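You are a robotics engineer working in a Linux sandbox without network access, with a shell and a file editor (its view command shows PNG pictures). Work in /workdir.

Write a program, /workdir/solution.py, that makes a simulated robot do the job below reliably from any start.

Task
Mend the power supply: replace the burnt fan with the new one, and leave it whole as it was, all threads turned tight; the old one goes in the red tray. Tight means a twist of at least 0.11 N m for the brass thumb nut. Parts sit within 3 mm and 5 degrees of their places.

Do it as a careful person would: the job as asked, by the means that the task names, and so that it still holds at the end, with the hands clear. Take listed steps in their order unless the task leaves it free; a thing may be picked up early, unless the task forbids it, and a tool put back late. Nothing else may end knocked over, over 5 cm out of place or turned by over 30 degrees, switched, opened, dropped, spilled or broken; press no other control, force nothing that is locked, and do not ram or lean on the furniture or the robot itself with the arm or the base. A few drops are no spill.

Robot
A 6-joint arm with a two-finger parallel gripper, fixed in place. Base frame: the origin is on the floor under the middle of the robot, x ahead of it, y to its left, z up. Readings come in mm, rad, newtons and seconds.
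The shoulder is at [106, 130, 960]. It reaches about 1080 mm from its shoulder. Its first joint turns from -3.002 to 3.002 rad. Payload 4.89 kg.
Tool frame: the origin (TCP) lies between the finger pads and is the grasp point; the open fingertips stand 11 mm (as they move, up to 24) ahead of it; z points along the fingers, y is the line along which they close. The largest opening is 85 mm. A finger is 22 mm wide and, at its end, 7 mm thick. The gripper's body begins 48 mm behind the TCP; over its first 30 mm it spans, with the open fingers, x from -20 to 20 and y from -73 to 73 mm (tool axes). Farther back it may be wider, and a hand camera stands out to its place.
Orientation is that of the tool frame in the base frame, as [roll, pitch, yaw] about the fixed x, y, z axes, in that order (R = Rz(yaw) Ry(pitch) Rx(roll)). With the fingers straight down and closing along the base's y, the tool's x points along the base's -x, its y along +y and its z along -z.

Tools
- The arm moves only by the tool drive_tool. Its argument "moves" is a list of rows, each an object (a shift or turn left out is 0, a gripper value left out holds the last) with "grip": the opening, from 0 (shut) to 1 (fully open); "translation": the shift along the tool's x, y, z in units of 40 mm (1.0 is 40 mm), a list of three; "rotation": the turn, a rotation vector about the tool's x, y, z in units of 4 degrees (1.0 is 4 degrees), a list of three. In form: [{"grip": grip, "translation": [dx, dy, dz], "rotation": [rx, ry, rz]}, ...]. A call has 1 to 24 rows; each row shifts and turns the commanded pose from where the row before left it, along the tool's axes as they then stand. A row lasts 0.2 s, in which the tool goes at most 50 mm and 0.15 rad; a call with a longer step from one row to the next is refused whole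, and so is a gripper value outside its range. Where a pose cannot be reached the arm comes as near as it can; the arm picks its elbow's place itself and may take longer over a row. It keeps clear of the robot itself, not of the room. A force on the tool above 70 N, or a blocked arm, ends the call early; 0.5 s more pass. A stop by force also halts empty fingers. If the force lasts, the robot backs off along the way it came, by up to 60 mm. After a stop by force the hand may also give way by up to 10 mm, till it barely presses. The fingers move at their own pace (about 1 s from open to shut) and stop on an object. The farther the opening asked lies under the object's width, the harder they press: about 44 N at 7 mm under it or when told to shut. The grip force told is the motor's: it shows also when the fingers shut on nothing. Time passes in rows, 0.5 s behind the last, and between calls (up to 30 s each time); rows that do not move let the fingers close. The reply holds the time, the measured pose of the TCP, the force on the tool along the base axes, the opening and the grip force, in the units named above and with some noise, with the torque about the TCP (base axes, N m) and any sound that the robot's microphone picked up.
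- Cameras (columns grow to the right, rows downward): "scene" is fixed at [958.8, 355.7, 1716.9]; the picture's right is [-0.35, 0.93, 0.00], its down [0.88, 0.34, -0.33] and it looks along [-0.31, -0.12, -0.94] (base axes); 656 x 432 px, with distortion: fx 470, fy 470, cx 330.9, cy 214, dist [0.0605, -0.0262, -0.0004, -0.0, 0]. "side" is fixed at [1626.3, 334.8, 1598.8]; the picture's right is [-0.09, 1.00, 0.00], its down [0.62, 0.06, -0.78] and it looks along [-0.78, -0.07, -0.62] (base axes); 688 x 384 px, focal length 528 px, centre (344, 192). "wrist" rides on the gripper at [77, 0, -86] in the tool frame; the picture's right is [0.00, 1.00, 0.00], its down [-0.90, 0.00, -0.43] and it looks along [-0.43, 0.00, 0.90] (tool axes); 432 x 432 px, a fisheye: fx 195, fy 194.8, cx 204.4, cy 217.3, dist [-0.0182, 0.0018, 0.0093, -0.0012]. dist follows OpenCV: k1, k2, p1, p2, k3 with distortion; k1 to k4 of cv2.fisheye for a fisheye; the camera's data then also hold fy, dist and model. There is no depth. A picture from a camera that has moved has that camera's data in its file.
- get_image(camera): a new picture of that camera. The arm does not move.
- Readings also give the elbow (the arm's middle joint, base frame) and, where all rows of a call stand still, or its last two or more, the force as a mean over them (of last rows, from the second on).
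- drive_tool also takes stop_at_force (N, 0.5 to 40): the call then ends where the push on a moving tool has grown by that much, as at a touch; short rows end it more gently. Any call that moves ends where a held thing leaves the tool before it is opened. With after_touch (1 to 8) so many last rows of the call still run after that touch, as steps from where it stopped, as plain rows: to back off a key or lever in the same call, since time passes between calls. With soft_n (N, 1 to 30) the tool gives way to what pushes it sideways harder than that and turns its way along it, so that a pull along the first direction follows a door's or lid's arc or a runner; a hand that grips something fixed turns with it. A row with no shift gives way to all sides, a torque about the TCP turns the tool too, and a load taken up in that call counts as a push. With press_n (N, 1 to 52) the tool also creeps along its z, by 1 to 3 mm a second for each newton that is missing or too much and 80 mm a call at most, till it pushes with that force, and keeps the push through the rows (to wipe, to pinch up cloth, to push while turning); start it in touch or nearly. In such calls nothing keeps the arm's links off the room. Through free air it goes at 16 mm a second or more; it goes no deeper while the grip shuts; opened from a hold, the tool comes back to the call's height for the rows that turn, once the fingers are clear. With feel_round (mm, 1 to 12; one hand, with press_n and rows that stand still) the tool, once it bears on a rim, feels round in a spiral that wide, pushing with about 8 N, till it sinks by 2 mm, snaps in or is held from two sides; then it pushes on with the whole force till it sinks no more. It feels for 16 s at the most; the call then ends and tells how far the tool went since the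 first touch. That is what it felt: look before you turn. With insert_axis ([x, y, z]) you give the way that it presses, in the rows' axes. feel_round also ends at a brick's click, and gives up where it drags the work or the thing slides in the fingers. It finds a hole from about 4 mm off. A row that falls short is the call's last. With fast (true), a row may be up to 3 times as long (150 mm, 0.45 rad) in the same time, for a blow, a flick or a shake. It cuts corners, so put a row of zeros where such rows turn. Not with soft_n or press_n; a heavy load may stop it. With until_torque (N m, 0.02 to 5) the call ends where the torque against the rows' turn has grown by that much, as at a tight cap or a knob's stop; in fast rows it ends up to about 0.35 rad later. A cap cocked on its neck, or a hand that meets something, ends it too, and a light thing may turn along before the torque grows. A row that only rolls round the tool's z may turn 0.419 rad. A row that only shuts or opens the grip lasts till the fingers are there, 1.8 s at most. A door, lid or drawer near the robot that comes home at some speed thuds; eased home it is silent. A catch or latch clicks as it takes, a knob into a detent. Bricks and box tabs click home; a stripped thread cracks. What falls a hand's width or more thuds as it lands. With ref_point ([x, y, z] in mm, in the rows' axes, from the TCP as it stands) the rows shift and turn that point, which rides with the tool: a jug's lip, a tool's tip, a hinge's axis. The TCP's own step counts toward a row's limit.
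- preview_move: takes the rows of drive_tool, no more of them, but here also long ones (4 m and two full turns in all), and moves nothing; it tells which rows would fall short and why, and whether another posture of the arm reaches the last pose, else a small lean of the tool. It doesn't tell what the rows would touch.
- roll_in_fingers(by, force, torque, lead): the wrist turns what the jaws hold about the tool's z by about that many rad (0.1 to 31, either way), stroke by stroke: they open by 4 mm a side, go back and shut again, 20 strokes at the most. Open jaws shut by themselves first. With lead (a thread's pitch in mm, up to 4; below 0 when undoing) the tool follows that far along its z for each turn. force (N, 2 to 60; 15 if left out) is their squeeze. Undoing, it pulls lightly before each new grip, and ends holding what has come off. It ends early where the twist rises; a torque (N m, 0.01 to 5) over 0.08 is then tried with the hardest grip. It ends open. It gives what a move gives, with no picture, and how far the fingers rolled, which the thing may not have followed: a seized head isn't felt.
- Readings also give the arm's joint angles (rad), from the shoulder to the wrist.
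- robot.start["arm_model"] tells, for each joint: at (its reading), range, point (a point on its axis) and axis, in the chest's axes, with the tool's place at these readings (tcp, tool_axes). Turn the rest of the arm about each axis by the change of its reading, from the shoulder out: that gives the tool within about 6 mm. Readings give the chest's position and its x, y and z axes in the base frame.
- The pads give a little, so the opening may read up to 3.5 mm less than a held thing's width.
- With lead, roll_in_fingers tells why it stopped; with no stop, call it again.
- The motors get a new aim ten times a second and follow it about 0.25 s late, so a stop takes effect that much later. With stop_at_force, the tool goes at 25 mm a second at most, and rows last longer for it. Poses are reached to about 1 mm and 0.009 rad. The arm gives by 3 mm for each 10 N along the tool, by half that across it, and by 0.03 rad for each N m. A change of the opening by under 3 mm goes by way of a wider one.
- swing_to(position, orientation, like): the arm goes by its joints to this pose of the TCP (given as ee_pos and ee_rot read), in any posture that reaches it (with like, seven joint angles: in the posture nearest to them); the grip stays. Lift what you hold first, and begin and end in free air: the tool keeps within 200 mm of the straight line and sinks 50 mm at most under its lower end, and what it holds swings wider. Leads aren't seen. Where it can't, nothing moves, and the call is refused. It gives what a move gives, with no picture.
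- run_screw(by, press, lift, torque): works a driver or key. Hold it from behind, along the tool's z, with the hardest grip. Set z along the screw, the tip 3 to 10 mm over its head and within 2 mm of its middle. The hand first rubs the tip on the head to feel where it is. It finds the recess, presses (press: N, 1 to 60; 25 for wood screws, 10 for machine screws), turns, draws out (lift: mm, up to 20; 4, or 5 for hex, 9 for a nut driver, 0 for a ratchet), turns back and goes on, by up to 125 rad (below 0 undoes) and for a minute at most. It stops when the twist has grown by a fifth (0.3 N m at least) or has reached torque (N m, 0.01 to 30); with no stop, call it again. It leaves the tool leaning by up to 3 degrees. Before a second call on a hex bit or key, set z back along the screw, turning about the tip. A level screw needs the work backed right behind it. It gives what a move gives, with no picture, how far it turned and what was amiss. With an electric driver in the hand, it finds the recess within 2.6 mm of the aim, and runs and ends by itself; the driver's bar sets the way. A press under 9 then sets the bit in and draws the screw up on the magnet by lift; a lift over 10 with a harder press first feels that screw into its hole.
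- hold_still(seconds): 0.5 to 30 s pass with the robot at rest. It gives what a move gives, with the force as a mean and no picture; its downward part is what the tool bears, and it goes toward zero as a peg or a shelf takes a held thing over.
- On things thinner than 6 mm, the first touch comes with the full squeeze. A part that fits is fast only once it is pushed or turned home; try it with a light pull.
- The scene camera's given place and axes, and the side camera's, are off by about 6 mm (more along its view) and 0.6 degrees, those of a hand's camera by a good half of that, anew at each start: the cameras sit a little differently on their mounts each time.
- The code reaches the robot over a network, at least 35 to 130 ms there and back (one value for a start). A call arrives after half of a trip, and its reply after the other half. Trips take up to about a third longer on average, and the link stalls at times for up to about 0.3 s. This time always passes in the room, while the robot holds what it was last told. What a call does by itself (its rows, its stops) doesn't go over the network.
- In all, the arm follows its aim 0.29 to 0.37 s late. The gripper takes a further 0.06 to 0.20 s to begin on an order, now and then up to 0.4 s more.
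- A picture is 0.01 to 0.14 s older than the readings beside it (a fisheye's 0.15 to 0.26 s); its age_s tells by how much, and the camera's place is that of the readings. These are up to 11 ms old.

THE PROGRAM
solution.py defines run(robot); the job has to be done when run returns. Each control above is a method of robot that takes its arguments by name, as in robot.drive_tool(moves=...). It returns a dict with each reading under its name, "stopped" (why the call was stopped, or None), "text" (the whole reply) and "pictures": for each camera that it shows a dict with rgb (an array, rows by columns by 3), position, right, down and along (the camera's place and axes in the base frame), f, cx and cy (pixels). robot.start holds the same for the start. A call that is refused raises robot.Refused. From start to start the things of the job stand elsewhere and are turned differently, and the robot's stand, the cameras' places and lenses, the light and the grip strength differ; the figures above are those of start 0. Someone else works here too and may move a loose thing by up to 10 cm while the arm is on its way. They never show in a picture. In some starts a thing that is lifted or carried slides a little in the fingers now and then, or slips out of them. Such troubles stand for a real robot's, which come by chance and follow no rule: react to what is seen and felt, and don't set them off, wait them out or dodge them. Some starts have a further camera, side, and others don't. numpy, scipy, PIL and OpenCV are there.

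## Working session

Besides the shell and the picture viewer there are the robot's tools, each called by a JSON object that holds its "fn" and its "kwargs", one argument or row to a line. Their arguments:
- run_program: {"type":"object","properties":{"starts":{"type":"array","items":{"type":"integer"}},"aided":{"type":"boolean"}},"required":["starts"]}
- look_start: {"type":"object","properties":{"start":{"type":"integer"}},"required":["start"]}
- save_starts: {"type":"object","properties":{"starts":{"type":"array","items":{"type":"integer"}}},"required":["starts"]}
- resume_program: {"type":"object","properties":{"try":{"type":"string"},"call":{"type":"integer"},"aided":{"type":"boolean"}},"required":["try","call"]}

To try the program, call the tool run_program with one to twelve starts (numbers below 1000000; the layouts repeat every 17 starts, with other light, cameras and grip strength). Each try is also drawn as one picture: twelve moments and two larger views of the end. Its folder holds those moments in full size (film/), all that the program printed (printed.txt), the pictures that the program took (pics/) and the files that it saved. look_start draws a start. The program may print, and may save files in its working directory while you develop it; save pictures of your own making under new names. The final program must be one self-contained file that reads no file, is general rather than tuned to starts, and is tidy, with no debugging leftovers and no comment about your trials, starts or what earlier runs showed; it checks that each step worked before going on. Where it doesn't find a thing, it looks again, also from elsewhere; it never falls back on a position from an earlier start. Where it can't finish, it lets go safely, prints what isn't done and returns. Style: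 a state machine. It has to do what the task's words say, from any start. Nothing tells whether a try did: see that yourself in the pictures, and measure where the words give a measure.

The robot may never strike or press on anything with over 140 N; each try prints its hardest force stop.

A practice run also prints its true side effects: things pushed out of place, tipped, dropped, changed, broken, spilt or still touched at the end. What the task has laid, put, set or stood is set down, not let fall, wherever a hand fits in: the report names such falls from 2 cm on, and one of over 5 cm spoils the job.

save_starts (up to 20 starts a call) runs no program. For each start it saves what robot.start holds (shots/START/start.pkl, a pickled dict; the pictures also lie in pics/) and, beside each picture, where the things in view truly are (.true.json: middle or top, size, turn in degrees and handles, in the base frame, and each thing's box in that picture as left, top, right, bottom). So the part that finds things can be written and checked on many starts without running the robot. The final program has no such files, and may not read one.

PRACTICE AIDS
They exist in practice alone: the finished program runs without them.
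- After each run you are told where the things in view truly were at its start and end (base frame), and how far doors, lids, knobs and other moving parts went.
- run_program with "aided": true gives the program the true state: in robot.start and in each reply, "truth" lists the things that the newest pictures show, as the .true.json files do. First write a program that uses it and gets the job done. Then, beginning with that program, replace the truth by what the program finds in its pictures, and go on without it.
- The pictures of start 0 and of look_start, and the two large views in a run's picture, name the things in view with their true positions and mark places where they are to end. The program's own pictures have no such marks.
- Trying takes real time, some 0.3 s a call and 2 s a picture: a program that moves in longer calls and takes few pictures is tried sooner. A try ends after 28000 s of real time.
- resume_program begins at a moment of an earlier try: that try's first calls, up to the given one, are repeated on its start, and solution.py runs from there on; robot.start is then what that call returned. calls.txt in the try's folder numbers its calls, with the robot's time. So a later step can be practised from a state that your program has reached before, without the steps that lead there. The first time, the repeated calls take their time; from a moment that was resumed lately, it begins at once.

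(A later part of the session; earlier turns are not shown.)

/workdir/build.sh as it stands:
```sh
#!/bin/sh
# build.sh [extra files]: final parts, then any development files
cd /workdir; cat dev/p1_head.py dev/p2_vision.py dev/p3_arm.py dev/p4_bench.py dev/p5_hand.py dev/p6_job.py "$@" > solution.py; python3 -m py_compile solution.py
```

```bash
cd /workdir && cat dev/p6_job.py; echo ------; cat dev/e10.py dev/e11.py; echo -----; head -c 1500 dev/res.py; echo; cat dev/dbg2.py
```

```text
# ---------------------------------------------------------------- the job

PITCH = 0.7
THREAD_TURNS = 6.0                      # from where a nut catches to where it is down
SNUG, TWIST_AIM, TIGHT = 0.12, 0.17, 0.135   # N m: for running down, for the last turn, and the least that passes
TRIES = 10                              # for each state and part

# For the calibration: the hand's yaw from the robot's side, its lean, and its shift along y.
CALIBRATION_VIEWS = [(1.4, 0.0, 0), (1.4, 0.3, 25), (0.0, -0.2, -25), (0.0, 0.3, 0), (-1.4, 0.25, 25), (-1.4, 0.0, -20)]


class State(Enum):
    SURVEY = auto()
    CALIBRATE = auto()
    CHOOSE = auto()
    UNSCREW = auto()
    PARK = auto()
    DISCARD = auto()
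    FIT = auto()
    TIGHTEN = auto()
    INSPECT = auto()
    RECOVER = auto()
    REGRIP = auto()
    GIVE_UP = auto()
    DONE = auto()


class Job:
    """The state machine. Each state is a method that gives the next one, and may be entered anew."""

    def __init__(self, robot):
        self.arm = Arm(robot)
        self.bench = Bench(self.arm)
        self.hand = Hand(self.arm, self.bench)
        self.goal = [self.bench.new_fan, self.bench.guard, *self.bench.nuts]
        self.part = None            # the one being worked on
        self.parked = set()
        self.discarded = False
        self.turns = dict.fromkeys(self.bench.nuts, THREAD_TURNS)   # how far each nut is on
        self.twists = {}            # what the tight nuts have borne
        self.setbacks = Counter()

    def run(self):
        state = State.SURVEY
        while state is not State.DONE:
            try:
                state = getattr(self, state.name.lower())()
            except (Setback, ValueError) as setback:
                state = self.after(state, setback)

    def after(self, state, setback, then=State.RECOVER):
        """Counts a setback and gives the next state."""
        print(f"{state.name}: {setback}")
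        if isinstance(setback, Slipped):
            self.hand.forget()
        if state is State.GIVE_UP:
            return State.DONE
        self.setbacks[state, self.part] += 1
        return then if self.setbacks[state, self.part] < TRIES else State.GIVE_UP

    def survey(self):
        """Finds the supply, which end of it has the blue guard, and roughly the other things."""
        bench = self.bench
        view, middle = bench.overview()
        for thing in (bench.supply, bench.new_fan, bench.tray):
            for top in bench.sightings(thing, view, middle)[:1]:
                bench.note(thing, top)
        view = bench.find(bench.supply)
        ends = [bench.supply.top, bench.supply.top @ Pose.level((0, 0, 0), np.pi)]
        tints = [view.tint((end @ SEAT_ON_LID).raised(bench.guard.home[2]), 20) for end in ends]
        if max(tints) < 1.25 * min(tints):
            raise Setback("no fan guard was seen on the supply")
        bench.note(bench.supply, ends[np.argmax(tints)])
        return State.CALIBRATE

    def calibrate(self):
        """Measures how the hand camera sits, the supply's height, and which corners have the studs."""
        arm, bench = self.arm, self.bench
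        guard, views, poses = bench.on_supply(bench.guard.home), [], []
        for aside, lean, shift in CALIBRATION_VIEWS:
            target = Pose.downward(guard.p, arm.bearing(guard.p) + np.pi + aside, lean)
            arm.move(arm.within_reach(target @ Pose.level((0, shift, -60), 0.0)))
            view = arm.look()
            pose = match(view, GUARD_FACE, [guard.raised(height) for height in range(-15, 16, 3)], 20, LEVEL_ANY_HEIGHT)
            if pose:
                views.append(view)
                poses.append(pose)
        if len(views) < len(CALIBRATION_VIEWS) - 1:
            raise Setback("the fan guard was seen too seldom")
        mount, guard, miss = calibrate(views, poses, GUARD_FACE, arm.mount)
        if miss > 0.42:
            raise Setback("the views of the fan guard do not agree")
        arm.mount = mount
        bench.note(bench.supply, guard.raised(-bench.guard.home[2]) @ SEAT_ON_LID.inverse())
        for thing in (bench.new_fan, bench.tray):
            if thing.top:
                thing.top.p[2] = bench.level + thing.height
        view = bench.look_down(bench.seat.p)
        scores = [search(view, NUT_FACE, bench.on_supply((*corner, 40)), 2)[0][0] for corner in CORNERS]
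        side = 1 if scores[0] + scores[2] > scores[1] + scores[3] else -1
        for nut, end in zip(bench.nuts, (1, -1)):
            nut.home, nut.spot = (20 * end, 20 * end * side, 40), (-44, 22 * end * side, 12)
        arm.calibrated = True
        return State.CHOOSE

    def choose(self):
        """Takes the supply apart from the top down, then builds it up again."""
        bench, steps = self.bench, []
        if not self.arm.calibrated:
            return State.SURVEY
        for part in reversed(self.goal[1:]):
            if part not in self.parked:
                steps.append((State.UNSCREW if part.is_nut and part in bench.stack else State.PARK, part))
        if not self.discarded:
            steps.append((State.DISCARD, bench.old_fan))
        for part in self.goal:
            if part not in bench.stack:
                steps.append((State.FIT, part))
            elif part.is_nut and part not in self.twists:
                steps.append((State.TIGHTEN, part))
        state, self.part = steps[0] if steps else (State.INSPECT, None)
        return state

    # ---- taking apart

    def unscrew(self):
        """Undoes a nut; ends with it in the fingers."""
        nut = self.part
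        self.hand.grasp(nut)
        self.hand.forget()
        stopped = self.roll_nut(-3.0, force=45) or self.run_nut(-1)
        if "come off" not in stopped:
            raise Setback(f"the {nut.name} did not come off")
        self.bench.stack.remove(nut)
        self.hand.part = nut
        self.hand.lift()
        return State.CHOOSE

    def follow_nut(self):
        """Sets the open fingers to the height that the nut has on its thread."""
        self.hand.open_round(self.part, PITCH * np.clip(THREAD_TURNS - self.turns[self.part], 0, THREAD_TURNS))

    def roll_nut(self, by, **options):
        """Rolls the nut between the fingers along its thread. Gives why that stopped early."""
        bench, nut = self.bench, self.part
        self.follow_nut()
        stopped = self.arm.call("roll_in_fingers", by=by, lead=PITCH * np.sign(by), **options)
        self.turns[nut] += self.arm.reading["fingers rolled"] / (2 * np.pi)
        if "nothing" in stopped:
            bench.stack.remove(nut)
            bench.find(nut)
            if gap(nut.top, bench.on_supply(nut.home)) < 5:
                bench.stack.append(nut)
            raise Setback(f"the fingers lost the {nut.name}")
        return stopped

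    def run_nut(self, way, **options):
        """Rolls the nut down (1) or up (-1) till that stops. Gives why."""
        for _ in range(4):
            stopped = self.roll_nut(31.0 * way, **options)
            if stopped:
                return stopped
        raise Setback(f"the {self.part.name} turns without end")

    def take(self, part):
        """Gets a part into the fingers and lifts it clear."""
        if self.hand.part is not part:
            self.hand.grasp(part)
            if part in self.bench.stack:
                self.bench.stack.remove(part)
            self.hand.lift()

    def put_aside(self):
        """Stands the held part on its spot on the lid."""
        hand = self.hand
        top = hand.stance(self.bench.on_supply(hand.part.spot))
        hand.carry_over(top)
        hand.set_down(top)

    def park(self):
        """Stands a nut or the guard on the lid, to wait there."""
        bench, part = self.bench, self.part
        self.take(part)
        if abs(self.hand.pitch) > MOST_LEAN:
            return self.after(State.PARK, f"the {part.name} lay on its back", State.REGRIP)
        self.put_aside()
        bench.find(part)
        if gap(part.top, bench.on_supply(part.spot)) > 5 or part.top.tilt > 0.1:
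            raise Setback(f"the {part.name} does not stand where it was put")
        self.parked.add(part)
        return State.CHOOSE

    def discard(self):
        """Lays the burnt fan in the red tray."""
        bench, hand = self.bench, self.hand
        bench.find(bench.tray)
        self.take(bench.old_fan)
        if not bench.recognise(hand.carry_over(self.place_in_tray()), bench.tray, bench.tray.top, 110):
            bench.find(bench.tray)
        if gap(self.arm.tool, bench.tray.top) > 10:
            hand.carry_over(self.place_in_tray())
        hand.set_down(self.place_in_tray())
        self.check_tray()
        return State.CHOOSE

    def place_in_tray(self):
        tray = self.bench.tray.top
        return tray.raised(2.0).facing(self.arm.bearing(tray.p))

    def check_tray(self):
        bench = self.bench
        view = bench.find(bench.tray)
        self.discarded = bench.old_fan.known = bench.recognise(view, bench.old_fan, self.place_in_tray(), 25)
        if not self.discarded:
            raise Setback("the burnt fan is not in the red tray")

    # ---- building up

    def fit(self):
        """Puts the new fan, the guard or a nut on the studs."""
        hand, bench, part = self.hand, self.bench, self.part
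        if not bench.locate_seat():     # the part may have fallen on it
            self.take(part)
            bench.locate_stack()
        self.take(part)
        if hand.is_askew():
            return self.after(State.FIT, f"the {part.name} is held askew", State.REGRIP)
        hand.carry_over(bench.on_supply(part.home))
        hand.put_over_studs()
        if part.is_nut:
            bench.stack.append(part)
            self.turns[part] = STROKE / (2 * np.pi)
            return State.TIGHTEN
        hand.push_home()
        bench.stack.append(part)
        if not bench.locate_seat():
            bench.stack.remove(part)
            raise Setback(f"the {part.name} does not sit on its place")
        return State.CHOOSE

    def tighten(self):
        """Runs a nut down and tries it with the hardest grip."""
        nut = self.part
        if self.hand.part is not nut:
            self.hand.grasp(nut)
        self.hand.forget()
        self.run_nut(1, torque=SNUG)
        self.follow_nut()
        twist = self.hand.try_nut(nut, TWIST_AIM)
        self.bench.locate_stack()
        if twist < TIGHT:
            raise Setback(f"the {nut.name} bore only {twist:.2f} N m")
        if self.turns[nut] < THREAD_TURNS - 0.5:
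            return self.after(State.TIGHTEN, f"the {nut.name} jammed before it was down", State.UNSCREW)
        self.twists[nut] = twist
        return State.CHOOSE

    def inspect(self):
        """Looks over the finished work, and takes the hand away."""
        self.check_tray()
        self.bench.locate_stack()
        self.withdraw()
        print("Done; the nuts bore " + " and ".join(f"{twist:.2f}" for twist in self.twists.values()) + " N m.")
        return State.DONE

    # ---- after a setback

    def withdraw(self):
        self.bench.rise()
        self.arm.shift((FAR_LOOK - CLEAR_HEIGHT) * UP, 20)

    def recover(self):
        """Gets the hand clear. What is held stays in it, but a part that would not go on is taken anew at times."""
        if not self.hand.part:
            self.arm.grip(max(self.arm.width, 15 + SPARE_OPENING))
            self.bench.rise()
            return State.CHOOSE
        self.hand.lift()
        if self.hand.part.spot:
            self.bench.locate_stack()
        return State.REGRIP if self.setbacks[State.FIT, self.part] % 3 == 2 else State.CHOOSE

    def regrip(self):
        """Puts down what is held, so that it is taken anew."""
        self.put_aside()
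        return State.CHOOSE

    def give_up(self):
        """Says what is not done, sets down what is held, and takes the hand away."""
        bench, hand = self.bench, self.hand
        missing = [] if self.discarded else ["the burnt fan is not in the red tray"]
        for part in self.goal:
            if part not in bench.stack:
                missing.append(f"the {part.name} is not fitted")
            elif part.is_nut and part not in self.twists:
                missing.append(f"the {part.name} is not known to be tight")
        print("Not done: " + "; ".join(missing or ["the last check"]) + ".")
        if hand.part and hand.part.spot:
            with suppress(Setback):
                self.put_aside()
        if hand.part:
            self.arm.lower(self.arm.tool.p[2] - bench.level, 2.0)
        self.arm.grip(max(self.arm.width, hand.part.width if hand.part else 15) + SPARE_OPENING)
        self.withdraw()
        return State.DONE


def run(robot):
    Job(robot).run()
------
_hs = Bench.has_sticker
def _has(self, face):
    r = _hs(self, face); print('  sticker', r, round(self.arm.look().tint(face, 4), 2)); return r
Bench.has_sticker = _has
def drop(job, part, dx, dy):
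    arm, bench, hand = job.arm, job.bench, job.hand
    job.part = part; job.setbacks.clear()
    bench.locate_stack(); job.take(part)
    hand.carry_over(bench.on_supply((dx, dy, 20)))
    arm.grip(60); hand.forget(); arm.drive([arm.row()] * 5); arm.look()
    print('DROP', part.name, dx, dy, arm.reading['time'], [(bench.seat.local(t['centre']).round(0).tolist(), t['tilt']) for t in arm.truth if part.name in t['name']])
    go_until(job, State.RECOVER, lambda: part in bench.stack)
    return part in bench.stack
def run(robot):
    job = restored(robot); b = job.bench
    for part, dx, dy in DROPS(b):
        if not drop(job, part, dx, dy): return
def DROPS(b): return [(b.new_fan, 0, 0), (b.new_fan, 2, 1), (b.new_fan, -4, 4), (b.new_fan, -12, 10), (b.new_fan, -25, 25), (b.guard, 0, 0), (b.guard, -3, 0), (b.guard, -20, 0)]
def tell(arm, name):
    log('TRUTH', [(t['name'], t.get('centre'), t.get('yaw'), t.get('tilt')) for t in arm.truth if name in t['name']])
def views(job, p, normal=None):
    arm, bench = job.arm, job.bench
    for h in (FAR_LOOK, CLEAR_HEIGHT):
        for aside in (0.0, 1.2):
            bench.look_down(p, h, aside); tell(arm, 'fan')
    if normal is not None:
        for s in (1, -1):
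            bench.look_down(p + s * 150 * normal); tell(arm, 'fan')
    bench.overview()
def place_for(job, p, q):
    arm, hand = job.arm, job.hand
    for d in (0, 0.8, -0.8, 1.6, -1.6, 2.4, -2.4, 3.1):
        for sign in (1, -1):
            top = Pose.level(p, arm.tool.yaw + np.pi + d).pitched(sign * q * QUARTER, 10).raised(q % 2 * 15)
            t = hand.tool_for(top)
            if np.pi - t.tilt < 1 and arm.reaches(t) and arm.reaches(t.raised(100)): return top
def go_until(job, state, cond):
    while state is not State.DONE and not (state is State.CHOOSE and cond()):
        try: state = getattr(job, state.name.lower())()
        except (Setback, ValueError) as setback: state = job.after(state, setback)
-----
_S = {'time': 565.4, 'model': {'at': [1.22505, -0.048, 0.0, 1.72439, 1.67639, 1.5708, 1.22505], 'range': [[-2.96706, 2.96706], [-1.65806, 1.95477], [0.0, 0.0], [0.03491, 2.86234], [-1.15192, 4.76475], [-2.96706, 2.96706], [-3.05433, 3.05433]], 'point': [[60.0, 0.0, 0.0], [-69.8, 46.8, 0.0], [-69.8, 46.8, 0.0], [46.5, -16.8, 424.5], [178.6, 350.0, 383.2], [59.2, 393.0, 383.2], [93.0, 487.1, 283.2]], 'axis': [[0.0, 0.0, 1.0], [-0.9408, 0.3389, 0.0], [0.0, 0.0, 0.0], [-0.9408, 0.3389, 0.0], [0.9408, -0.3389, 0.0], [-0.3389, -0.9408, 0.0], [0.0, 0.0, -1.0]], 'slides': [False, False, False, False, False, False, False], 'tcp': [93.0, 487.1, 141.1], 'tool_axes': [[-1.0, 0.0, 0.0], [0.0, 1.0, 0.0], [0.0, 0.0, -1.0]]}, 'mount': [[75.30496565401982, 3.266706981062044, -79.02329450527544], [[0.00034340703234175964, -0.9029591177766685, -0.42972632418271894], [0.9999975331024704, -0.0006329557170766543, 0.002129120953469925], [-0.0021945069114548306, -0.4297259952470194, 0.9029566729076066]]], 'vantage': [[93.0, 487.2, 1101.0], [[-0.9999999170344522, -0.0004073463274036045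, -2.4141529148959666e-07], [-0.00040734639894142617, 0.9999997414153332, 0.000592653505929627], [0.0, 0.0005926535550994539, -0.9999998243808663]]], 'things': {'power supply': [[[579.903370824721, 596.5507673778146, 797.302517845174], [[0.9934569294558917, 0.11420739606554182, 0.0], [-0.11420739606554177, 0.9934569294558914, 0.0], [0.0, 0.0, 0.9999999999999996]]], True, None, None], 'red tray': [[[721.245789412527, 487


import pickle, traceback
np.set_printoptions(precision=2, suppress=True, linewidth=200)
_LOG = open('log.txt', 'w'); _N = [0]
def log(*a): print(*a, file=_LOG, flush=True)
_call = Arm.call
def _logged(self, control, **arguments):
    try: return _call(self, control, **arguments)
    finally:
        r = self.reading
        log('  .', r['time'], control[:5], len(arguments.get('moves', [])), {k: v for k, v in arguments.items() if k != 'moves'}, r['ee_pos'], r['ee_rot'], 'F', r['ft_force'], 'Tz', r['wrist_torque'][2], 'w', r['width'], r['grasp_force'], 'j7', r['joint angles'][-1], (r['stopped'] or '').split('; the comm')[0][:200], ' | '.join(l for l in r['text'].split('\n') if not l.startswith(('time', 'ee_', 'ft_', 'wrist_t', 'width', 'grasp_f', 'joint', 'elbow', 'chest', 'stopped', 'mean force'))))
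Arm.call = _logged
def _look(self):
    self.drive([self.row()])
    tool = self.tool
    rep = self.robot.get_image(camera='wrist')
    self.truth = rep.get('truth', [])
    view = View(rep['pictures']['wrist'], tool @ self.mount, tool)
    log('  # shot', _N[0], [(t['name'][:5], t['centre'], t['yaw'], t['tilt']) for t in self.truth if 'centre' in t and any(n in t['name'] for n in ('fan', 'thumb', 'power sup'))]); _N[0] += 1
    pickle.dump((self.reading['time'], rep['pictures']['wrist'], (tool.p, tool.R), (self.mount.p, self.mount.R), self.truth, self.width), open('shots.pkl', 'ab'))
    return view
Arm.look = _look
_NAMES = {id(v): k for k, v in list(globals().items()) if isinstance(v, Outline)}
_search, _fit, _calibrate = search, fit, calibrate
def search(view, outline, guess, reach, count=1, any_yaw=True):
    r = _search(view, outline, guess, reach, count, any_yaw)
    if _QUIET[0]: _QUIET[1].extend(r)
    else: log('    search', _NAMES[id(outline)], reach, [(round(float(a), 2), p.p.round(0).tolist()) for a, p in r])
    return r
_QUIET = [False, []]; _match = match
def match(view, outline, guess, reach, *a, **k):
    _QUIET[:] = True, []
    try: r = _match(view, outline, guess, reach, *a, **k)
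    finally: _QUIET[0] = False
    log('    match', _NAMES[id(outline)], reach, [(round(float(a), 2), p.p.round(0).tolist()) for a, p in best_first(_QUIET[1])[:2]], 'OK' if r else 'NONE', 'tint %.2f' % view.tint(best_first(_QUIET[1])[0][1], 4))
    return r
def fit(view, pose, outline, freedoms=LEVEL):
    p, q = _fit(view, pose, outline, freedoms)
    log('    fit', _NAMES[id(outline)], freedoms, p.p, round(np.degrees(p.yaw), 1), 'tilt', round(np.degrees(p.tilt), 1), 'share', round(q, 2), 'tool', view.tool.local(p.p) if view.tool else ''); return p, q
def calibrate(views, poses, outline, mount):
    r = _calibrate(views, poses, outline, mount)
    log('CALIB', len(views), mount.local(r[0].p), np.degrees(turn_between(mount.R, r[0].R)), r[1].p, round(r[2], 3)); return r
def _wrap_state(name):
    f = getattr(Job, name)
    def g(self):
        log('STATE', name, self.part and self.part.name, self.arm.reading['time'])
        try: return f(self)
        except Exception as e:
            log('SETBACK', name, self.part and self.part.name, self.arm.reading['time'], repr(e), [l.name for l in traceback.extract_tb(e.__traceback__)][1:]); raise
        finally: pickle.dump({k: v for k, v in _snapshot(self).items()}, open('states.pkl', 'ab'))
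    setattr(Job, name, g)
def _snapshot(job):
    b = job.bench; P = lambda p: p and (p.p, p.R)
    return dict(time=job.arm.reading['time'], model=job.arm.model, mount=P(job.arm.mount), vantage=P(b.vantage), things={t.name: (P(t.top), t.known, getattr(t, 'home', None), getattr(t, 'spot', None)) for t in (b.supply, b.tray, *b.parts)}, stack=[p.name for p in b.stack], part=job.part and job.part.name, discarded=job.discarded, parked=[p.name for p in job.parked], twists={k.name: v for k, v in job.twists.items()}, turns={k.name: v for k, v in job.turns.items()}, held=job.hand.part and job.hand.part.name, hold=P(job.hand.hold))
for _s in State:
    if _s is not State.DONE: _wrap_state(_s.name.lower())
```

```bash
cd /workdir && ./build.sh dev/dbg2.py dev/res.py dev/e11.py dev/e10.py && tail -25 dev/res.py | cut -c1-200 && ls runs | tail -5 && sed -n 140,148p runs/033_start15/calls.txt | cut -c1-150
```

```text
_S = {'time': 565.4, 'model': {'at': [1.22505, -0.048, 0.0, 1.72439, 1.67639, 1.5708, 1.22505], 'range': [[-2.96706, 2.96706], [-1.65806, 1.95477], [0.0, 0.0], [0.03491, 2.86234], [-1.15192, 4.76475],

def restored(robot):
    s = _S; P = lambda p: p and Pose(p[0], np.array(p[1]))
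    robot.start.setdefault('arm_model', s['model']); robot.start['pictures'] = {'wrist': robot.get_image(camera='wrist')['pictures']['wrist']}
    job = Job(robot); b = job.bench
    job.arm.mount, job.arm.calibrated, b.vantage = P(s['mount']), True, P(s['vantage'])
    by = {t.name: t for t in (b.supply, b.tray, *b.parts)}
    for n, (top, known, home, spot) in s['things'].items():
        t = by[n]; t.top, t.known = P(top), known
        if isinstance(t, Part): t.home, t.spot = home and tuple(home), tuple(spot) if t.is_nut else t.spot
    b.stack = [by[n] for n in s['stack']]; job.part = by.get(s['part']); job.discarded = s['discarded']; job.parked = {by[n] for n in s['parked']}
    job.twists = {by[k]: v for k, v in s['twists'].items()}; job.turns.update({by[k]: v for k, v in s["turns"].items()})
    job.hand.part, job.hand.hold = by.get(s['held']), P(s['hold'])
    return job
def go_on(job, state):
    while state is not State.DONE:
        try: state = getattr(job, state.name.lower())()
        except (Setback, ValueError) as setback: state = job.after(state, setback)

032_start8
033_start15
033_start32
034_start15
035_start15
140 558.1 s drive_tool
141 562.9 s drive_tool
142 564.5 s drive_tool
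143 565.4 s drive_tool
144 565.5 s get_image
145 567.7 s drive_tool
146 568.7 s drive_tool
147 568.8 s get_image
148 572.4 s drive_tool
```

{"fn": "resume_program", "kwargs": {
  "try": "033_start15",
  "call": 144,
  "aided": true
}}

```text
start 15: the program ran to its end; ended at 1760 s after 383 calls; force stops 0; side effects: none; picture: runs/036_start15/film.png
truly, at the start (base frame, mm): power supply module middle [572.0, 597.0, 791.0], turned -6.0 degrees; new fan middle [431.0, 795.0, 760.0], turned 61.0 degrees; blue fan guard middle [614.0, 593.0, 822.0], turned -6.0 degrees; brass thumb nut middle [592.0, 575.0, 832.0], turned -6.0 degrees; brass thumb nut middle [636.0, 611.0, 832.0], turned -6.0 degrees; burnt fan middle [614.0, 593.0, 808.0], turned -6.0 degrees; red tray top [722.0, 488.0, 754.0], turned -41.0 degrees
truly, at the end (base frame, mm): power supply module middle [572.0, 597.0, 791.0], turned -6.0 degrees; new fan middle [602.0, 602.0, 826.0], turned 95.0 degrees; blue fan guard middle [531.0, 602.0, 802.0], turned -7.0 degrees; brass thumb nut middle [570.0, 576.0, 804.0], turned 173.0 degrees; brass thumb nut middle [573.0, 620.0, 804.0], turned 174.0 degrees; burnt fan middle [721.0, 486.0, 764.0], turned 49.0 degrees; red tray top [722.0, 488.0, 754.0], turned -41.0 degrees
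truly, parts that move: station power switch turns from -12 (shut) to 12 (open) degrees: -12 at the start, -12 to -12 on the way, -12 at the end; top grey drawer unit drawer slides from 0 (shut) to 455 (open) mm: 0 at the start, 0 to 0 on the way, 0 at the end; temperature dial turns from -125 (shut) to 125 (open) degrees: -125 at the start, -125 to -125 on the way, -125 at the end
DROP new fan 0 0 598.4 [([-13.0, 8.0, 29.0], 35)]
FIT: the new fan was not found
FIT: the new fan was not found
FIT: the new fan was not found
FIT: the new fan was not found
FIT: the new fan was not found
FIT: the new fan was not found
FIT: the new fan was not found
FIT: the new fan was not found
FIT: the new fan was not found
FIT: the new fan was not found
Not done: the new fan is not fitted; the fan guard is not fitted; the outer thumb nut is not fitted; the inner thumb nut is not fitted.
```

```bash
cd /workdir; ls runs/036_start15 runs/036_start15/pics | head -40; grep -v '^  \.' runs/036_start15/log.txt | head -90 | cut -c1-220
```

```text
runs/036_start15:
calls.txt
film
film.png
log.txt
pics
printed.txt
shots.pkl
solution.py
states.pkl

runs/036_start15/pics:
166_wrist.json
166_wrist.png
167_wrist.json
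167_wrist.png
170_wrist.json
170_wrist.png
173_wrist.json
173_wrist.png
182_wrist.json
182_wrist.png
185_wrist.json
185_wrist.png
189_wrist.json
189_wrist.png
193_wrist.json
193_wrist.png
196_wrist.json
196_wrist.png
200_wrist.json
200_wrist.png
204_wrist.json
204_wrist.png
207_wrist.json
207_wrist.png
210_wrist.json
210_wrist.png
213_scene.json
213_scene.png
  # shot 0 [('power', [572.0, 597.0, 791.0], -6.0, 0), ('new f', [431.0, 795.0, 760.0], 61.0, 0), ('blue ', [531.0, 602.0, 802.0], -7.0, 0), ('brass', [570.0, 576.0, 804.0], 173.0, 0), ('brass', [573.0, 620.0, 804.0], 17
    fit VENT_FACE [0, 1, 5] [614.37 592.62 797.3 ] -6.4 tilt 0.0 share 0.88 tool [75.21  0.58 79.45]
    match VENT_FACE 40 [(0.93, [614.0, 593.0, 797.0]), (0.3, [594.0, 580.0, 797.0])] OK tint 0.93
  # shot 1 [('power', [572.0, 597.0, 791.0], -6.0, 0), ('new f', [431.0, 795.0, 760.0], 61.0, 0), ('blue ', [531.0, 602.0, 802.0], -7.0, 0), ('brass', [570.0, 576.0, 804.0], 173.0, 0), ('brass', [573.0, 620.0, 804.0], 17
    fit NEW_FAN_FACE [0, 1, 5] [431.38 794.46 769.3 ] -29.0 tilt 0.0 share 0.85 tool [ -4.41  -9.11 108.83]
    match NEW_FAN_FACE 30 [(0.91, [431.0, 794.0, 769.0]), (0.34, [405.0, 815.0, 769.0])] OK tint 2.75
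  # shot 2 [('power', [572.0, 597.0, 791.0], -6.0, 0), ('new f', [432.0, 795.0, 863.0], 61.0, 0), ('blue ', [531.0, 602.0, 802.0], -7.0, 0), ('brass', [570.0, 576.0, 804.0], 173.0, 0), ('brass', [573.0, 620.0, 804.0], 17
    fit NEW_FAN_FACE [0, 1, 2, 4, 5] [432.02 795.18 872.98] -119.4 tilt 0.5 share 0.96 tool [-0.14 -0.1   4.72]
    match NEW_FAN_FACE 12 [(0.89, [432.0, 795.0, 872.0]), (0.89, [431.0, 794.0, 873.0])] OK tint 2.66
  # shot 3 [('power', [572.0, 597.0, 791.0], -6.0, 0), ('new f', [616.0, 593.0, 863.0], -6.0, 1), ('blue ', [531.0, 602.0, 802.0], -7.0, 0), ('brass', [570.0, 576.0, 804.0], 173.0, 0), ('brass', [573.0, 620.0, 804.0], 17
    fit NEW_FAN_FACE [0, 1, 2, 4, 5] [616.27 593.15 872.63] 173.7 tilt 0.3 share 0.99 tool [-0.28 -0.1   4.87]
    match NEW_FAN_FACE 12 [(0.89, [616.0, 593.0, 872.0]), (0.88, [617.0, 593.0, 871.0])] OK tint 2.75
  # shot 4 [('power', [572.0, 597.0, 791.0], -6.0, 0), ('new f', [602.0, 602.0, 826.0], 95.0, 35), ('blue ', [531.0, 602.0, 802.0], -7.0, 0), ('brass', [570.0, 576.0, 804.0], 173.0, 0), ('brass', [573.0, 620.0, 804.0], 1
STATE recover new fan 598.4
STATE choose new fan 599.4
STATE fit new fan 599.4
  # shot 5 [('power', [572.0, 597.0, 791.0], -6.0, 0), ('new f', [602.0, 602.0, 826.0], 95.0, 35), ('blue ', [531.0, 602.0, 802.0], -7.0, 0), ('brass', [570.0, 576.0, 804.0], 173.0, 0), ('brass', [573.0, 620.0, 804.0], 1
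    match VENT_FACE 40 [(0.15, [599.0, 616.0, 797.0]), (0.11, [589.0, 589.0, 797.0])] NONE tint 1.63
  # shot 6 [('power', [572.0, 597.0, 791.0], -6.0, 0), ('new f', [602.0, 602.0, 826.0], 95.0, 35), ('blue ', [531.0, 602.0, 802.0], -7.0, 0), ('brass', [570.0, 576.0, 804.0], 173.0, 0), ('brass', [573.0, 620.0, 804.0], 1
    fit LID_EDGE [0, 1, 5] [579.32 597.03 797.3 ] -6.6 tilt 0.0 share 0.82 tool [ 76.25   0.39 149.8 ]
    match LID_EDGE 30 [(0.84, [577.0, 597.0, 797.0]), (-1.0, [547.0, 570.0, 797.0])] OK tint 0.96
  # shot 7 [('power', [572.0, 597.0, 791.0], -6.0, 0), ('new f', [602.0, 602.0, 826.0], 95.0, 35), ('blue ', [531.0, 602.0, 802.0], -7.0, 0), ('brass', [570.0, 576.0, 804.0], 173.0, 0), ('brass', [573.0, 620.0, 804.0], 1
    match VENT_FACE 40 [(0.14, [598.0, 616.0, 797.0]), (0.12, [588.0, 587.0, 797.0])] NONE tint 1.65
  # shot 8 [('power', [572.0, 597.0, 791.0], -6.0, 0), ('new f', [602.0, 602.0, 826.0], 95.0, 35), ('blue ', [531.0, 602.0, 802.0], -7.0, 0), ('brass', [570.0, 576.0, 804.0], 173.0, 0), ('brass', [573.0, 620.0, 804.0], 1
    match VENT_FACE 40 [(0.13, [589.0, 616.0, 797.0]), (0.12, [623.0, 617.0, 797.0])] NONE tint 0.96
  # shot 9 [('power', [572.0, 597.0, 791.0], -6.0, 0), ('new f', [602.0, 602.0, 826.0], 95.0, 35), ('blue ', [531.0, 602.0, 802.0], -7.0, 0), ('brass', [570.0, 576.0, 804.0], 173.0, 0), ('brass', [573.0, 620.0, 804.0], 1
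    match VENT_FACE 40 [(0.16, [597.0, 608.0, 797.0]), (0.13, [601.0, 631.0, 797.0])] NONE tint 2.57
  # shot 10 [('power', [572.0, 597.0, 791.0], -6.0, 0), ('new f', [602.0, 602.0, 826.0], 95.0, 35), ('blue ', [531.0, 602.0, 802.0], -7.0, 0), ('brass', [570.0, 576.0, 804.0], 173.0, 0), ('brass', [573.0, 620.0, 804.0], 
    search NEW_FAN_SHAPE 200 [(0.64, [525.0, 633.0, 769.0]), (0.62, [637.0, 623.0, 769.0]), (0.55, [601.0, 609.0, 769.0]), (0.51, [515.0, 574.0, 769.0])]
    search NEW_FAN_EDGE 200 [(0.71, [536.0, 640.0, 799.0]), (0.7, [526.0, 567.0, 799.0]), (0.68, [590.0, 560.0, 799.0]), (0.66, [475.0, 486.0, 799.0])]
    search NEW_FAN_BACK_SHAPE 200 [(0.43, [468.0, 567.0, 769.0]), (0.39, [680.0, 482.0, 769.0]), (0.39, [719.0, 446.0, 769.0]), (0.39, [518.0, 560.0, 769.0])]
    search NEW_FAN_SHAPE 200 [(0.5, [518.0, 586.0, 817.0]), (0.5, [535.0, 554.0, 817.0]), (0.49, [740.0, 479.0, 817.0]), (0.48, [555.0, 624.0, 817.0])]
    search NEW_FAN_EDGE 200 [(0.75, [700.0, 550.0, 847.0]), (0.72, [787.0, 617.0, 847.0]), (0.7, [557.0, 630.0, 847.0]), (0.7, [601.0, 567.0, 847.0])]
    search NEW_FAN_BACK_SHAPE 200 [(0.43, [751.0, 470.0, 817.0]), (0.41, [700.0, 502.0, 817.0]), (0.39, [540.0, 541.0, 817.0]), (0.38, [582.0, 631.0, 817.0])]
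    search NEW_FAN_SHAPE 200 [(0.56, [635.0, 619.0, 793.0]), (0.54, [553.0, 626.0, 793.0]), (0.51, [516.0, 580.0, 793.0]), (0.49, [635.0, 792.0, 793.0])]
    search NEW_FAN_EDGE 200 [(0.75, [808.0, 623.0, 823.0]), (0.73, [546.0, 637.0, 823.0]), (0.73, [541.0, 569.0, 823.0]), (0.7, [596.0, 563.0, 823.0])]
    search NEW_FAN_BACK_SHAPE 200 [(0.43, [483.0, 573.0, 793.0]), (0.41, [708.0, 463.0, 793.0]), (0.4, [675.0, 492.0, 793.0]), (0.4, [764.0, 459.0, 793.0])]
    search NEW_FAN_SHAPE 200 [(0.49, [735.0, 482.0, 825.0]), (0.48, [522.0, 585.0, 825.0]), (0.48, [558.0, 583.0, 825.0]), (0.45, [592.0, 616.0, 825.0])]
    search NEW_FAN_EDGE 200 [(0.73, [561.0, 629.0, 855.0]), (0.72, [781.0, 614.0, 855.0]), (0.72, [696.0, 553.0, 855.0]), (0.71, [703.0, 506.0, 855.0])]
    search NEW_FAN_BACK_SHAPE 200 [(0.42, [504.0, 583.0, 825.0]), (0.41, [746.0, 475.0, 825.0]), (0.4, [542.0, 543.0, 825.0]), (0.39, [810.0, 623.0, 825.0])]
    search NEW_FAN_SHAPE 700 [(0.65, [511.0, 1158.0, 769.0]), (0.64, [822.0, 1039.0, 769.0]), (0.63, [623.0, 815.0, 769.0]), (0.61, [617.0, 628.0, 769.0])]
    search NEW_FAN_EDGE 700 [(0.82, [-279.0, 658.0, 799.0]), (0.75, [447.0, 1258.0, 799.0]), (0.73, [368.0, 1194.0, 799.0]), (0.71, [862.0, 590.0, 799.0])]
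    search NEW_FAN_BACK_SHAPE 700 [(0.47, [611.0, 991.0, 769.0]), (0.46, [668.0, 488.0, 769.0]), (0.44, [743.0, 1057.0, 769.0]), (0.4, [705.0, 534.0, 769.0])]
    search NEW_FAN_SHAPE 700 [(0.7, [814.0, 1001.0, 817.0]), (0.69, [770.0, 1046.0, 817.0]), (0.62, [621.0, 612.0, 817.0]), (0.62, [288.0, 973.0, 817.0])]
    search NEW_FAN_EDGE 700 [(0.81, [483.0, 1254.0, 847.0]), (0.75, [-228.0, 642.0, 847.0]), (0.74, [438.0, 1214.0, 847.0]), (0.74, [533.0, 559.0, 847.0])]
    search NEW_FAN_BACK_SHAPE 700 [(0.46, [741.0, 1019.0, 817.0]), (0.45, [408.0, 1228.0, 817.0]), (0.44, [667.0, 480.0, 817.0]), (0.43, [605.0, 965.0, 817.0])]
    search NEW_FAN_SHAPE 700 [(0.68, [818.0, 1019.0, 793.0]), (0.65, [772.0, 1066.0, 793.0]), (0.63, [515.0, 1138.0, 793.0]), (0.62, [620.0, 620.0, 793.0])]
    search NEW_FAN_EDGE 700 [(0.79, [-254.0, 649.0, 823.0]), (0.74, [431.0, 1239.0, 823.0]), (0.72, [530.0, 565.0, 823.0]), (0.72, [-303.0, 505.0, 823.0])]
    search NEW_FAN_BACK_SHAPE 700 [(0.48, [668.0, 484.0, 793.0]), (0.45, [743.0, 1037.0, 793.0]), (0.45, [614.0, 974.0, 793.0]), (0.44, [402.0, 1253.0, 793.0])]
    search NEW_FAN_SHAPE 700 [(0.7, [813.0, 995.0, 825.0]), (0.68, [770.0, 1040.0, 825.0]), (0.62, [291.0, 967.0, 825.0]), (0.61, [623.0, 609.0, 825.0])]
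    search NEW_FAN_EDGE 700 [(0.83, [484.0, 1248.0, 855.0]), (0.75, [444.0, 1234.0, 855.0]), (0.74, [535.0, 556.0, 855.0]), (0.74, [-221.0, 637.0, 855.0])]
    search NEW_FAN_BACK_SHAPE 700 [(0.47, [741.0, 1013.0, 825.0]), (0.46, [411.0, 1221.0, 825.0]), (0.43, [442.0, 1248.0, 825.0]), (0.42, [265.0, 913.0, 825.0])]
  # shot 11 [('power', [572.0, 597.0, 791.0], -6.0, 0), ('new f', [602.0, 602.0, 826.0], 95.0, 35), ('blue ', [531.0, 602.0, 802.0], -7.0, 0), ('brass', [570.0, 576.0, 804.0], 173.0, 0), ('brass', [573.0, 620.0, 804.0], 
    search NEW_FAN_SHAPE 200 [(0.64, [547.0, 629.0, 769.0]), (0.59, [637.0, 623.0, 769.0]), (0.57, [601.0, 609.0, 769.0]), (0.53, [516.0, 544.0, 769.0])]
    search NEW_FAN_EDGE 200 [(0.7, [536.0, 640.0, 799.0]), (0.68, [526.0, 565.0, 799.0]), (0.65, [564.0, 577.0, 799.0]), (0.65, [715.0, 544.0, 799.0])]
    search NEW_FAN_BACK_SHAPE 200 [(0.45, [680.0, 480.0, 769.0]), (0.43, [609.0, 622.0, 769.0]), (0.43, [468.0, 565.0, 769.0]), (0.41, [517.0, 558.0, 769.0])]
    search NEW_FAN_SHAPE 200 [(0.52, [554.0, 582.0, 817.0]), (0.51, [554.0, 622.0, 817.0]), (0.49, [533.0, 552.0, 817.0]), (0.47, [700.0, 534.0, 817.0])]
    search NEW_FAN_EDGE 200 [(0.84, [660.0, 504.0, 847.0]), (0.73, [549.0, 570.0, 847.0]), (0.73, [557.0, 628.0, 847.0]), (0.72, [707.0, 541.0, 847.0])]
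    search NEW_FAN_BACK_SHAPE 200 [(0.43, [539.0, 537.0, 817.0]), (0.4, [700.0, 500.0, 817.0]), (0.39, [813.0, 631.0, 817.0]), (0.37, [495.0, 576.0, 817.0])]
    search NEW_FAN_SHAPE 200 [(0.53, [553.0, 624.0, 793.0]), (0.52, [603.0, 607.0, 793.0]), (0.51, [525.0, 575.0, 793.0]), (0.44, [478.0, 715.0, 793.0])]
    search NEW_FAN_EDGE 200 [(0.74, [540.0, 567.0, 823.0]), (0.72, [807.0, 617.0, 823.0]), (0.7, [727.0, 527.0, 823.0]), (0.68, [671.0, 487.0, 823.0])]
    search NEW_FAN_BACK_SHAPE 200 [(0.43, [707.0, 487.0, 793.0]), (0.41, [528.0, 560.0, 793.0]), (0.4, [483.0, 571.0, 793.0]), (0.36, [526.0, 522.0, 793.0])]
    search NEW_FAN_SHAPE 200 [(0.51, [537.0, 553.0, 825.0]), (0.48, [586.0, 576.0, 825.0]), (0.48, [594.0, 616.0, 825.0]), (0.45, [694.0, 537.0, 825.0])]
    search NEW_FAN_EDGE 200 [(0.86, [659.0, 508.0, 855.0]), (0.76, [561.0, 627.0, 855.0]), (0.75, [705.0, 542.0, 855.0]), (0.69, [583.0, 585.0, 855.0])]
    search NEW_FAN_BACK_SHAPE 200 [(0.45, [541.0, 539.0, 825.0]), (0.4, [804.0, 627.0, 825.0]), (0.36, [549.0, 610.0, 825.0]), (0.36, [583.0, 629.0, 825.0])]
    search NEW_FAN_SHAPE 700 [(0.65, [511.0, 1158.0, 769.0]), (0.64, [623.0, 815.0, 769.0]), (0.63, [822.0, 1039.0, 769.0]), (0.62, [617.0, 628.0, 769.0])]
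    search NEW_FAN_EDGE 700 [(0.74, [447.0, 1258.0, 799.0]), (0.73, [368.0, 1194.0, 799.0]), (0.71, [862.0, 590.0, 799.0]), (0.71, [522.0, 640.0, 799.0])]
    search NEW_FAN_BACK_SHAPE 700 [(0.47, [668.0, 488.0, 769.0]), (0.46, [611.0, 991.0, 769.0]), (0.44, [743.0, 1057.0, 769.0]), (0.41, [745.0, 962.0, 769.0])]
    search NEW_FAN_SHAPE 700 [(0.69, [770.0, 1046.0, 817.0]), (0.69, [814.0, 1001.0, 817.0]), (0.63, [621.0, 612.0, 817.0]), (0.62, [288.0, 973.0, 817.0])]
    search NEW_FAN_EDGE 700 [(0.81, [483.0, 1254.0, 847.0]), (0.75, [438.0, 1214.0, 847.0]), (0.74, [533.0, 559.0, 847.0]), (0.73, [745.0, 995.0, 847.0])]
    search NEW_FAN_BACK_SHAPE 700 [(0.46, [741.0, 1019.0, 817.0]), (0.46, [408.0, 1228.0, 817.0]), (0.45, [667.0, 480.0, 817.0]), (0.43, [605.0, 965.0, 817.0])]
    search NEW_FAN_SHAPE 700 [(0.67, [818.0, 1019.0, 793.0]), (0.64, [772.0, 1066.0, 793.0]), (0.63, [515.0, 1138.0, 793.0]), (0.62, [620.0, 620.0, 793.0])]
    search NEW_FAN_EDGE 700 [(0.75, [431.0, 1239.0, 823.0]), (0.72, [527.0, 636.0, 823.0]), (0.72, [857.0, 582.0, 823.0]), (0.72, [747.0, 1013.0, 823.0])]
    search NEW_FAN_BACK_SHAPE 700 [(0.49, [668.0, 484.0, 793.0]), (0.45, [743.0, 1037.0, 793.0]), (0.45, [614.0, 974.0, 793.0]), (0.44, [402.0, 1253.0, 793.0])]
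    search NEW_FAN_SHAPE 700 [(0.69, [813.0, 995.0, 825.0]), (0.68, [770.0, 1040.0, 825.0]), (0.62, [291.0, 967.0, 825.0]), (0.62, [623.0, 609.0, 825.0])]
    search NEW_FAN_EDGE 700 [(0.83, [484.0, 1248.0, 855.0]), (0.75, [444.0, 1234.0, 855.0]), (0.74, [535.0, 556.0, 855.0]), (0.73, [742.0, 989.0, 855.0])]
    search NEW_FAN_BACK_SHAPE 700 [(0.47, [741.0, 1013.0, 825.0]), (0.46, [411.0, 1221.0, 825.0]), (0.43, [442.0, 1248.0, 825.0]), (0.43, [265.0, 913.0, 825.0])]
  # shot 12 [('power', [572.0, 597.0, 791.0], -6.0, 0), ('new f', [602.0, 602.0, 826.0], 95.0, 35), ('blue ', [531.0, 602.0, 802.0], -7.0, 0), ('brass', [570.0, 576.0, 804.0], 173.0, 0), ('brass', [573.0, 620.0, 804.0], 
    search NEW_FAN_SHAPE 200 [(0.62, [525.0, 633.0, 769.0]), (0.62, [637.0, 621.0, 769.0]), (0.53, [515.0, 574.0, 769.0]), (0.51, [601.0, 609.0, 769.0])]
    search NEW_FAN_EDGE 200 [(0.71, [534.0, 642.0, 799.0]), (0.7, [526.0, 567.0, 799.0]), (0.69, [466.0, 469.0, 799.0]), (0.67, [590.0, 560.0, 799.0])]
    search NEW_FAN_BACK_SHAPE 200 [(0.42, [500.0, 565.0, 769.0]), (0.41, [760.0, 493.0, 769.0]), (0.41, [607.0, 622.0, 769.0]), (0.4, [680.0, 482.0, 769.0])]
    search NEW_FAN_SHAPE 200 [(0.49, [556.0, 584.0, 817.0]), (0.49, [517.0, 590.0, 817.0]), (0.48, [477.0, 496.0, 817.0]), (0.48, [592.0, 618.0, 817.0])]
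    search NEW_FAN_EDGE 200 [(0.74, [600.0, 766.0, 847.0]), (0.7, [807.0, 647.0, 847.0]), (0.69, [698.0, 552.0, 847.0]), (0.69, [557.0, 630.0, 847.0])]
    search NEW_FAN_BACK_SHAPE 200 [(0.41, [700.0, 502.0, 817.0]), (0.41, [540.0, 541.0, 817.0]), (0.37, [500.0, 582.0, 817.0]), (0.37, [803.0, 630.0, 817.0])]
    search NEW_FAN_SHAPE 200 [(0.59, [461.0, 485.0, 793.0]), (0.55, [533.0, 630.0, 793.0]), (0.55, [635.0, 619.0, 793.0]), (0.54, [580.0, 617.0, 793.0])]
    search NEW_FAN_EDGE 200 [(0.73, [540.0, 567.0, 823.0]), (0.71, [546.0, 637.0, 823.0]), (0.71, [598.0, 563.0, 823.0]), (0.69, [709.0, 547.0, 823.0])]
    search NEW_FAN_BACK_SHAPE 200 [(0.42, [675.0, 492.0, 793.0]), (0.42, [508.0, 569.0, 793.0]), (0.4, [553.0, 532.0, 793.0]), (0.4, [710.0, 463.0, 793.0])]
    search NEW_FAN_SHAPE 200 [(0.49, [594.0, 616.0, 825.0]), (0.49, [521.0, 589.0, 825.0]), (0.47, [545.0, 406.0, 825.0]), (0.47, [483.0, 499.0, 825.0])]
    search NEW_FAN_EDGE 200 [(0.75, [561.0, 629.0, 855.0]), (0.75, [601.0, 758.0, 855.0]), (0.74, [802.0, 640.0, 855.0]), (0.7, [603.0, 569.0, 855.0])]
    search NEW_FAN_BACK_SHAPE 200 [(0.42, [542.0, 543.0, 825.0]), (0.41, [807.0, 631.0, 825.0]), (0.4, [504.0, 583.0, 825.0]), (0.39, [699.0, 486.0, 825.0])]
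```

View /workdir/runs/036_start15/film.png

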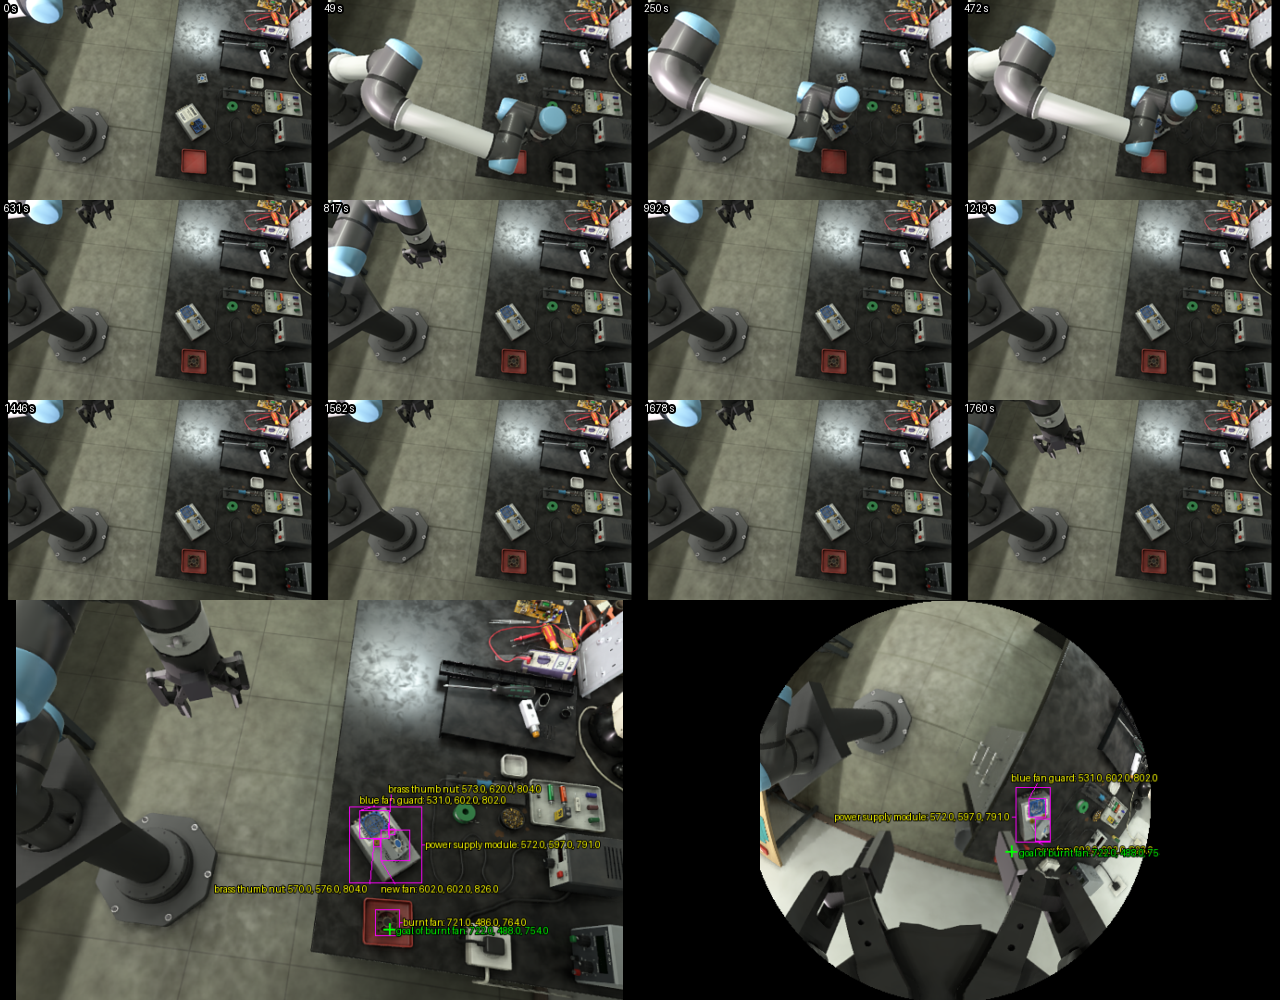

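```bash
cd /workdir && cat dev/t26.py dev/t30.py && cat dev/mont.py
```

```text
exec(open('dev/t2.py').read())
import json,glob
from PIL import Image
def scene(path):
    d=json.load(open(path[:-4]+'.json')); d['rgb']=np.array(Image.open(path).convert('RGB'))
    return View(d,given_camera(d))
def mid(v):
    a=v.camera.R[:,2]; return v.camera.p+a*(750-v.camera.p[2])/a[2]
def rank(v,o,z,true=None,middle=None,reach=700):
    m=mid(v) if middle is None else middle
    hits=search(v,o,Pose.level((m[0],m[1],z),0),reach,5)
    t=[round(float(s),2) for s,p in hits if true is not None and np.linalg.norm(p.p[:2]-true[:2])<25]
    f=[(round(float(s),2),round(float(v.tint(p,4)),1)) for s,p in hits if true is None or np.linalg.norm(p.p[:2]-true[:2])>=25][:2]
    return t,f
import pickle,sys,warnings
warnings.simplefilter('ignore')
exec(''.join(open(f'dev/{n}.py').read() for n in ('p1_head','p2_vision','p3_arm','p4_bench','p5_hand','p6_job')))
np.set_printoptions(precision=1,suppress=True,linewidth=200)
class R: pass
def world(start,psu,yaw,tray=None):
    r=R(); r.start=pickle.load(open(f'shots/{start}/start.pkl','rb')); job=Job(r); b=job.bench; job.arm.calibrated=True
    b.note(b.supply,Pose.level((*psu,798),np.radians(yaw))@Pose.level((7.5,0,0),0))
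    for nut,end in zip(b.nuts,(1,-1)): nut.home,nut.spot=(20*end,20*end,40),(-44,22*end,12)
    b.stack=[]
    for p in (b.guard,*b.nuts): b.note(p,b.on_supply(p.spot))
    return job
def on_edge(p,yaw): return Pose.level(np.add(p,(0,0,10)),np.radians(yaw)).pitched(QUARTER,10)
def plans(job,part,n=4):
    job.hand.misses.clear()
    for i in range(n):
        try: g=job.hand.plan_grasp(part)
        except Setback as e: print('  ',e); break
        x,_,z=part.top.R[:,2]@g.R
        print('   tcp',g.p,'z',g.R[:,2].round(2).tolist(),'x',g.R[:,0].round(2).tolist(),'pitch %.0f'%np.degrees(np.arctan2(x,-z)),'room %.1f'%job.bench.room(g.at(hand_points(62)),part))
if __name__=='__main__':
    job=world(15,(573,597),-6); f=job.bench.new_fan
    for yaw in (-98,82):
        f.top=on_edge((588,679,775),yaw); print(yaw,f.top.p,f.top.R[:,2]); plans(job,f,9)
import sys, cv2, numpy as np
# usage: mont.py out cols scale crop(x0,y0,x1,y1|-) files...
out, cols, sc, crop = sys.argv[1], int(sys.argv[2]), float(sys.argv[3]), sys.argv[4]
ims=[]
for f in sys.argv[5:]:
    im=cv2.imread(f)
    if crop!='-':
        x0,y0,x1,y1=map(int,crop.split(',')); im=im[y0:y1,x0:x1]
    im=cv2.resize(im,None,fx=sc,fy=sc,interpolation=cv2.INTER_CUBIC if sc>1 else cv2.INTER_AREA)
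    cv2.putText(im,f.split('/')[-1][:14],(4,14),0,0.5,(0,255,255),1)
    ims.append(im)
h=max(i.shape[0] for i in ims); w=max(i.shape[1] for i in ims)
ims=[cv2.copyMakeBorder(i,0,h-i.shape[0],0,w-i.shape[1],0) for i in ims]
while len(ims)%cols: ims.append(np.zeros_like(ims[0]))
cv2.imwrite(out,np.vstack([np.hstack(ims[r:r+cols]) for r in range(0,len(ims),cols)]))
```

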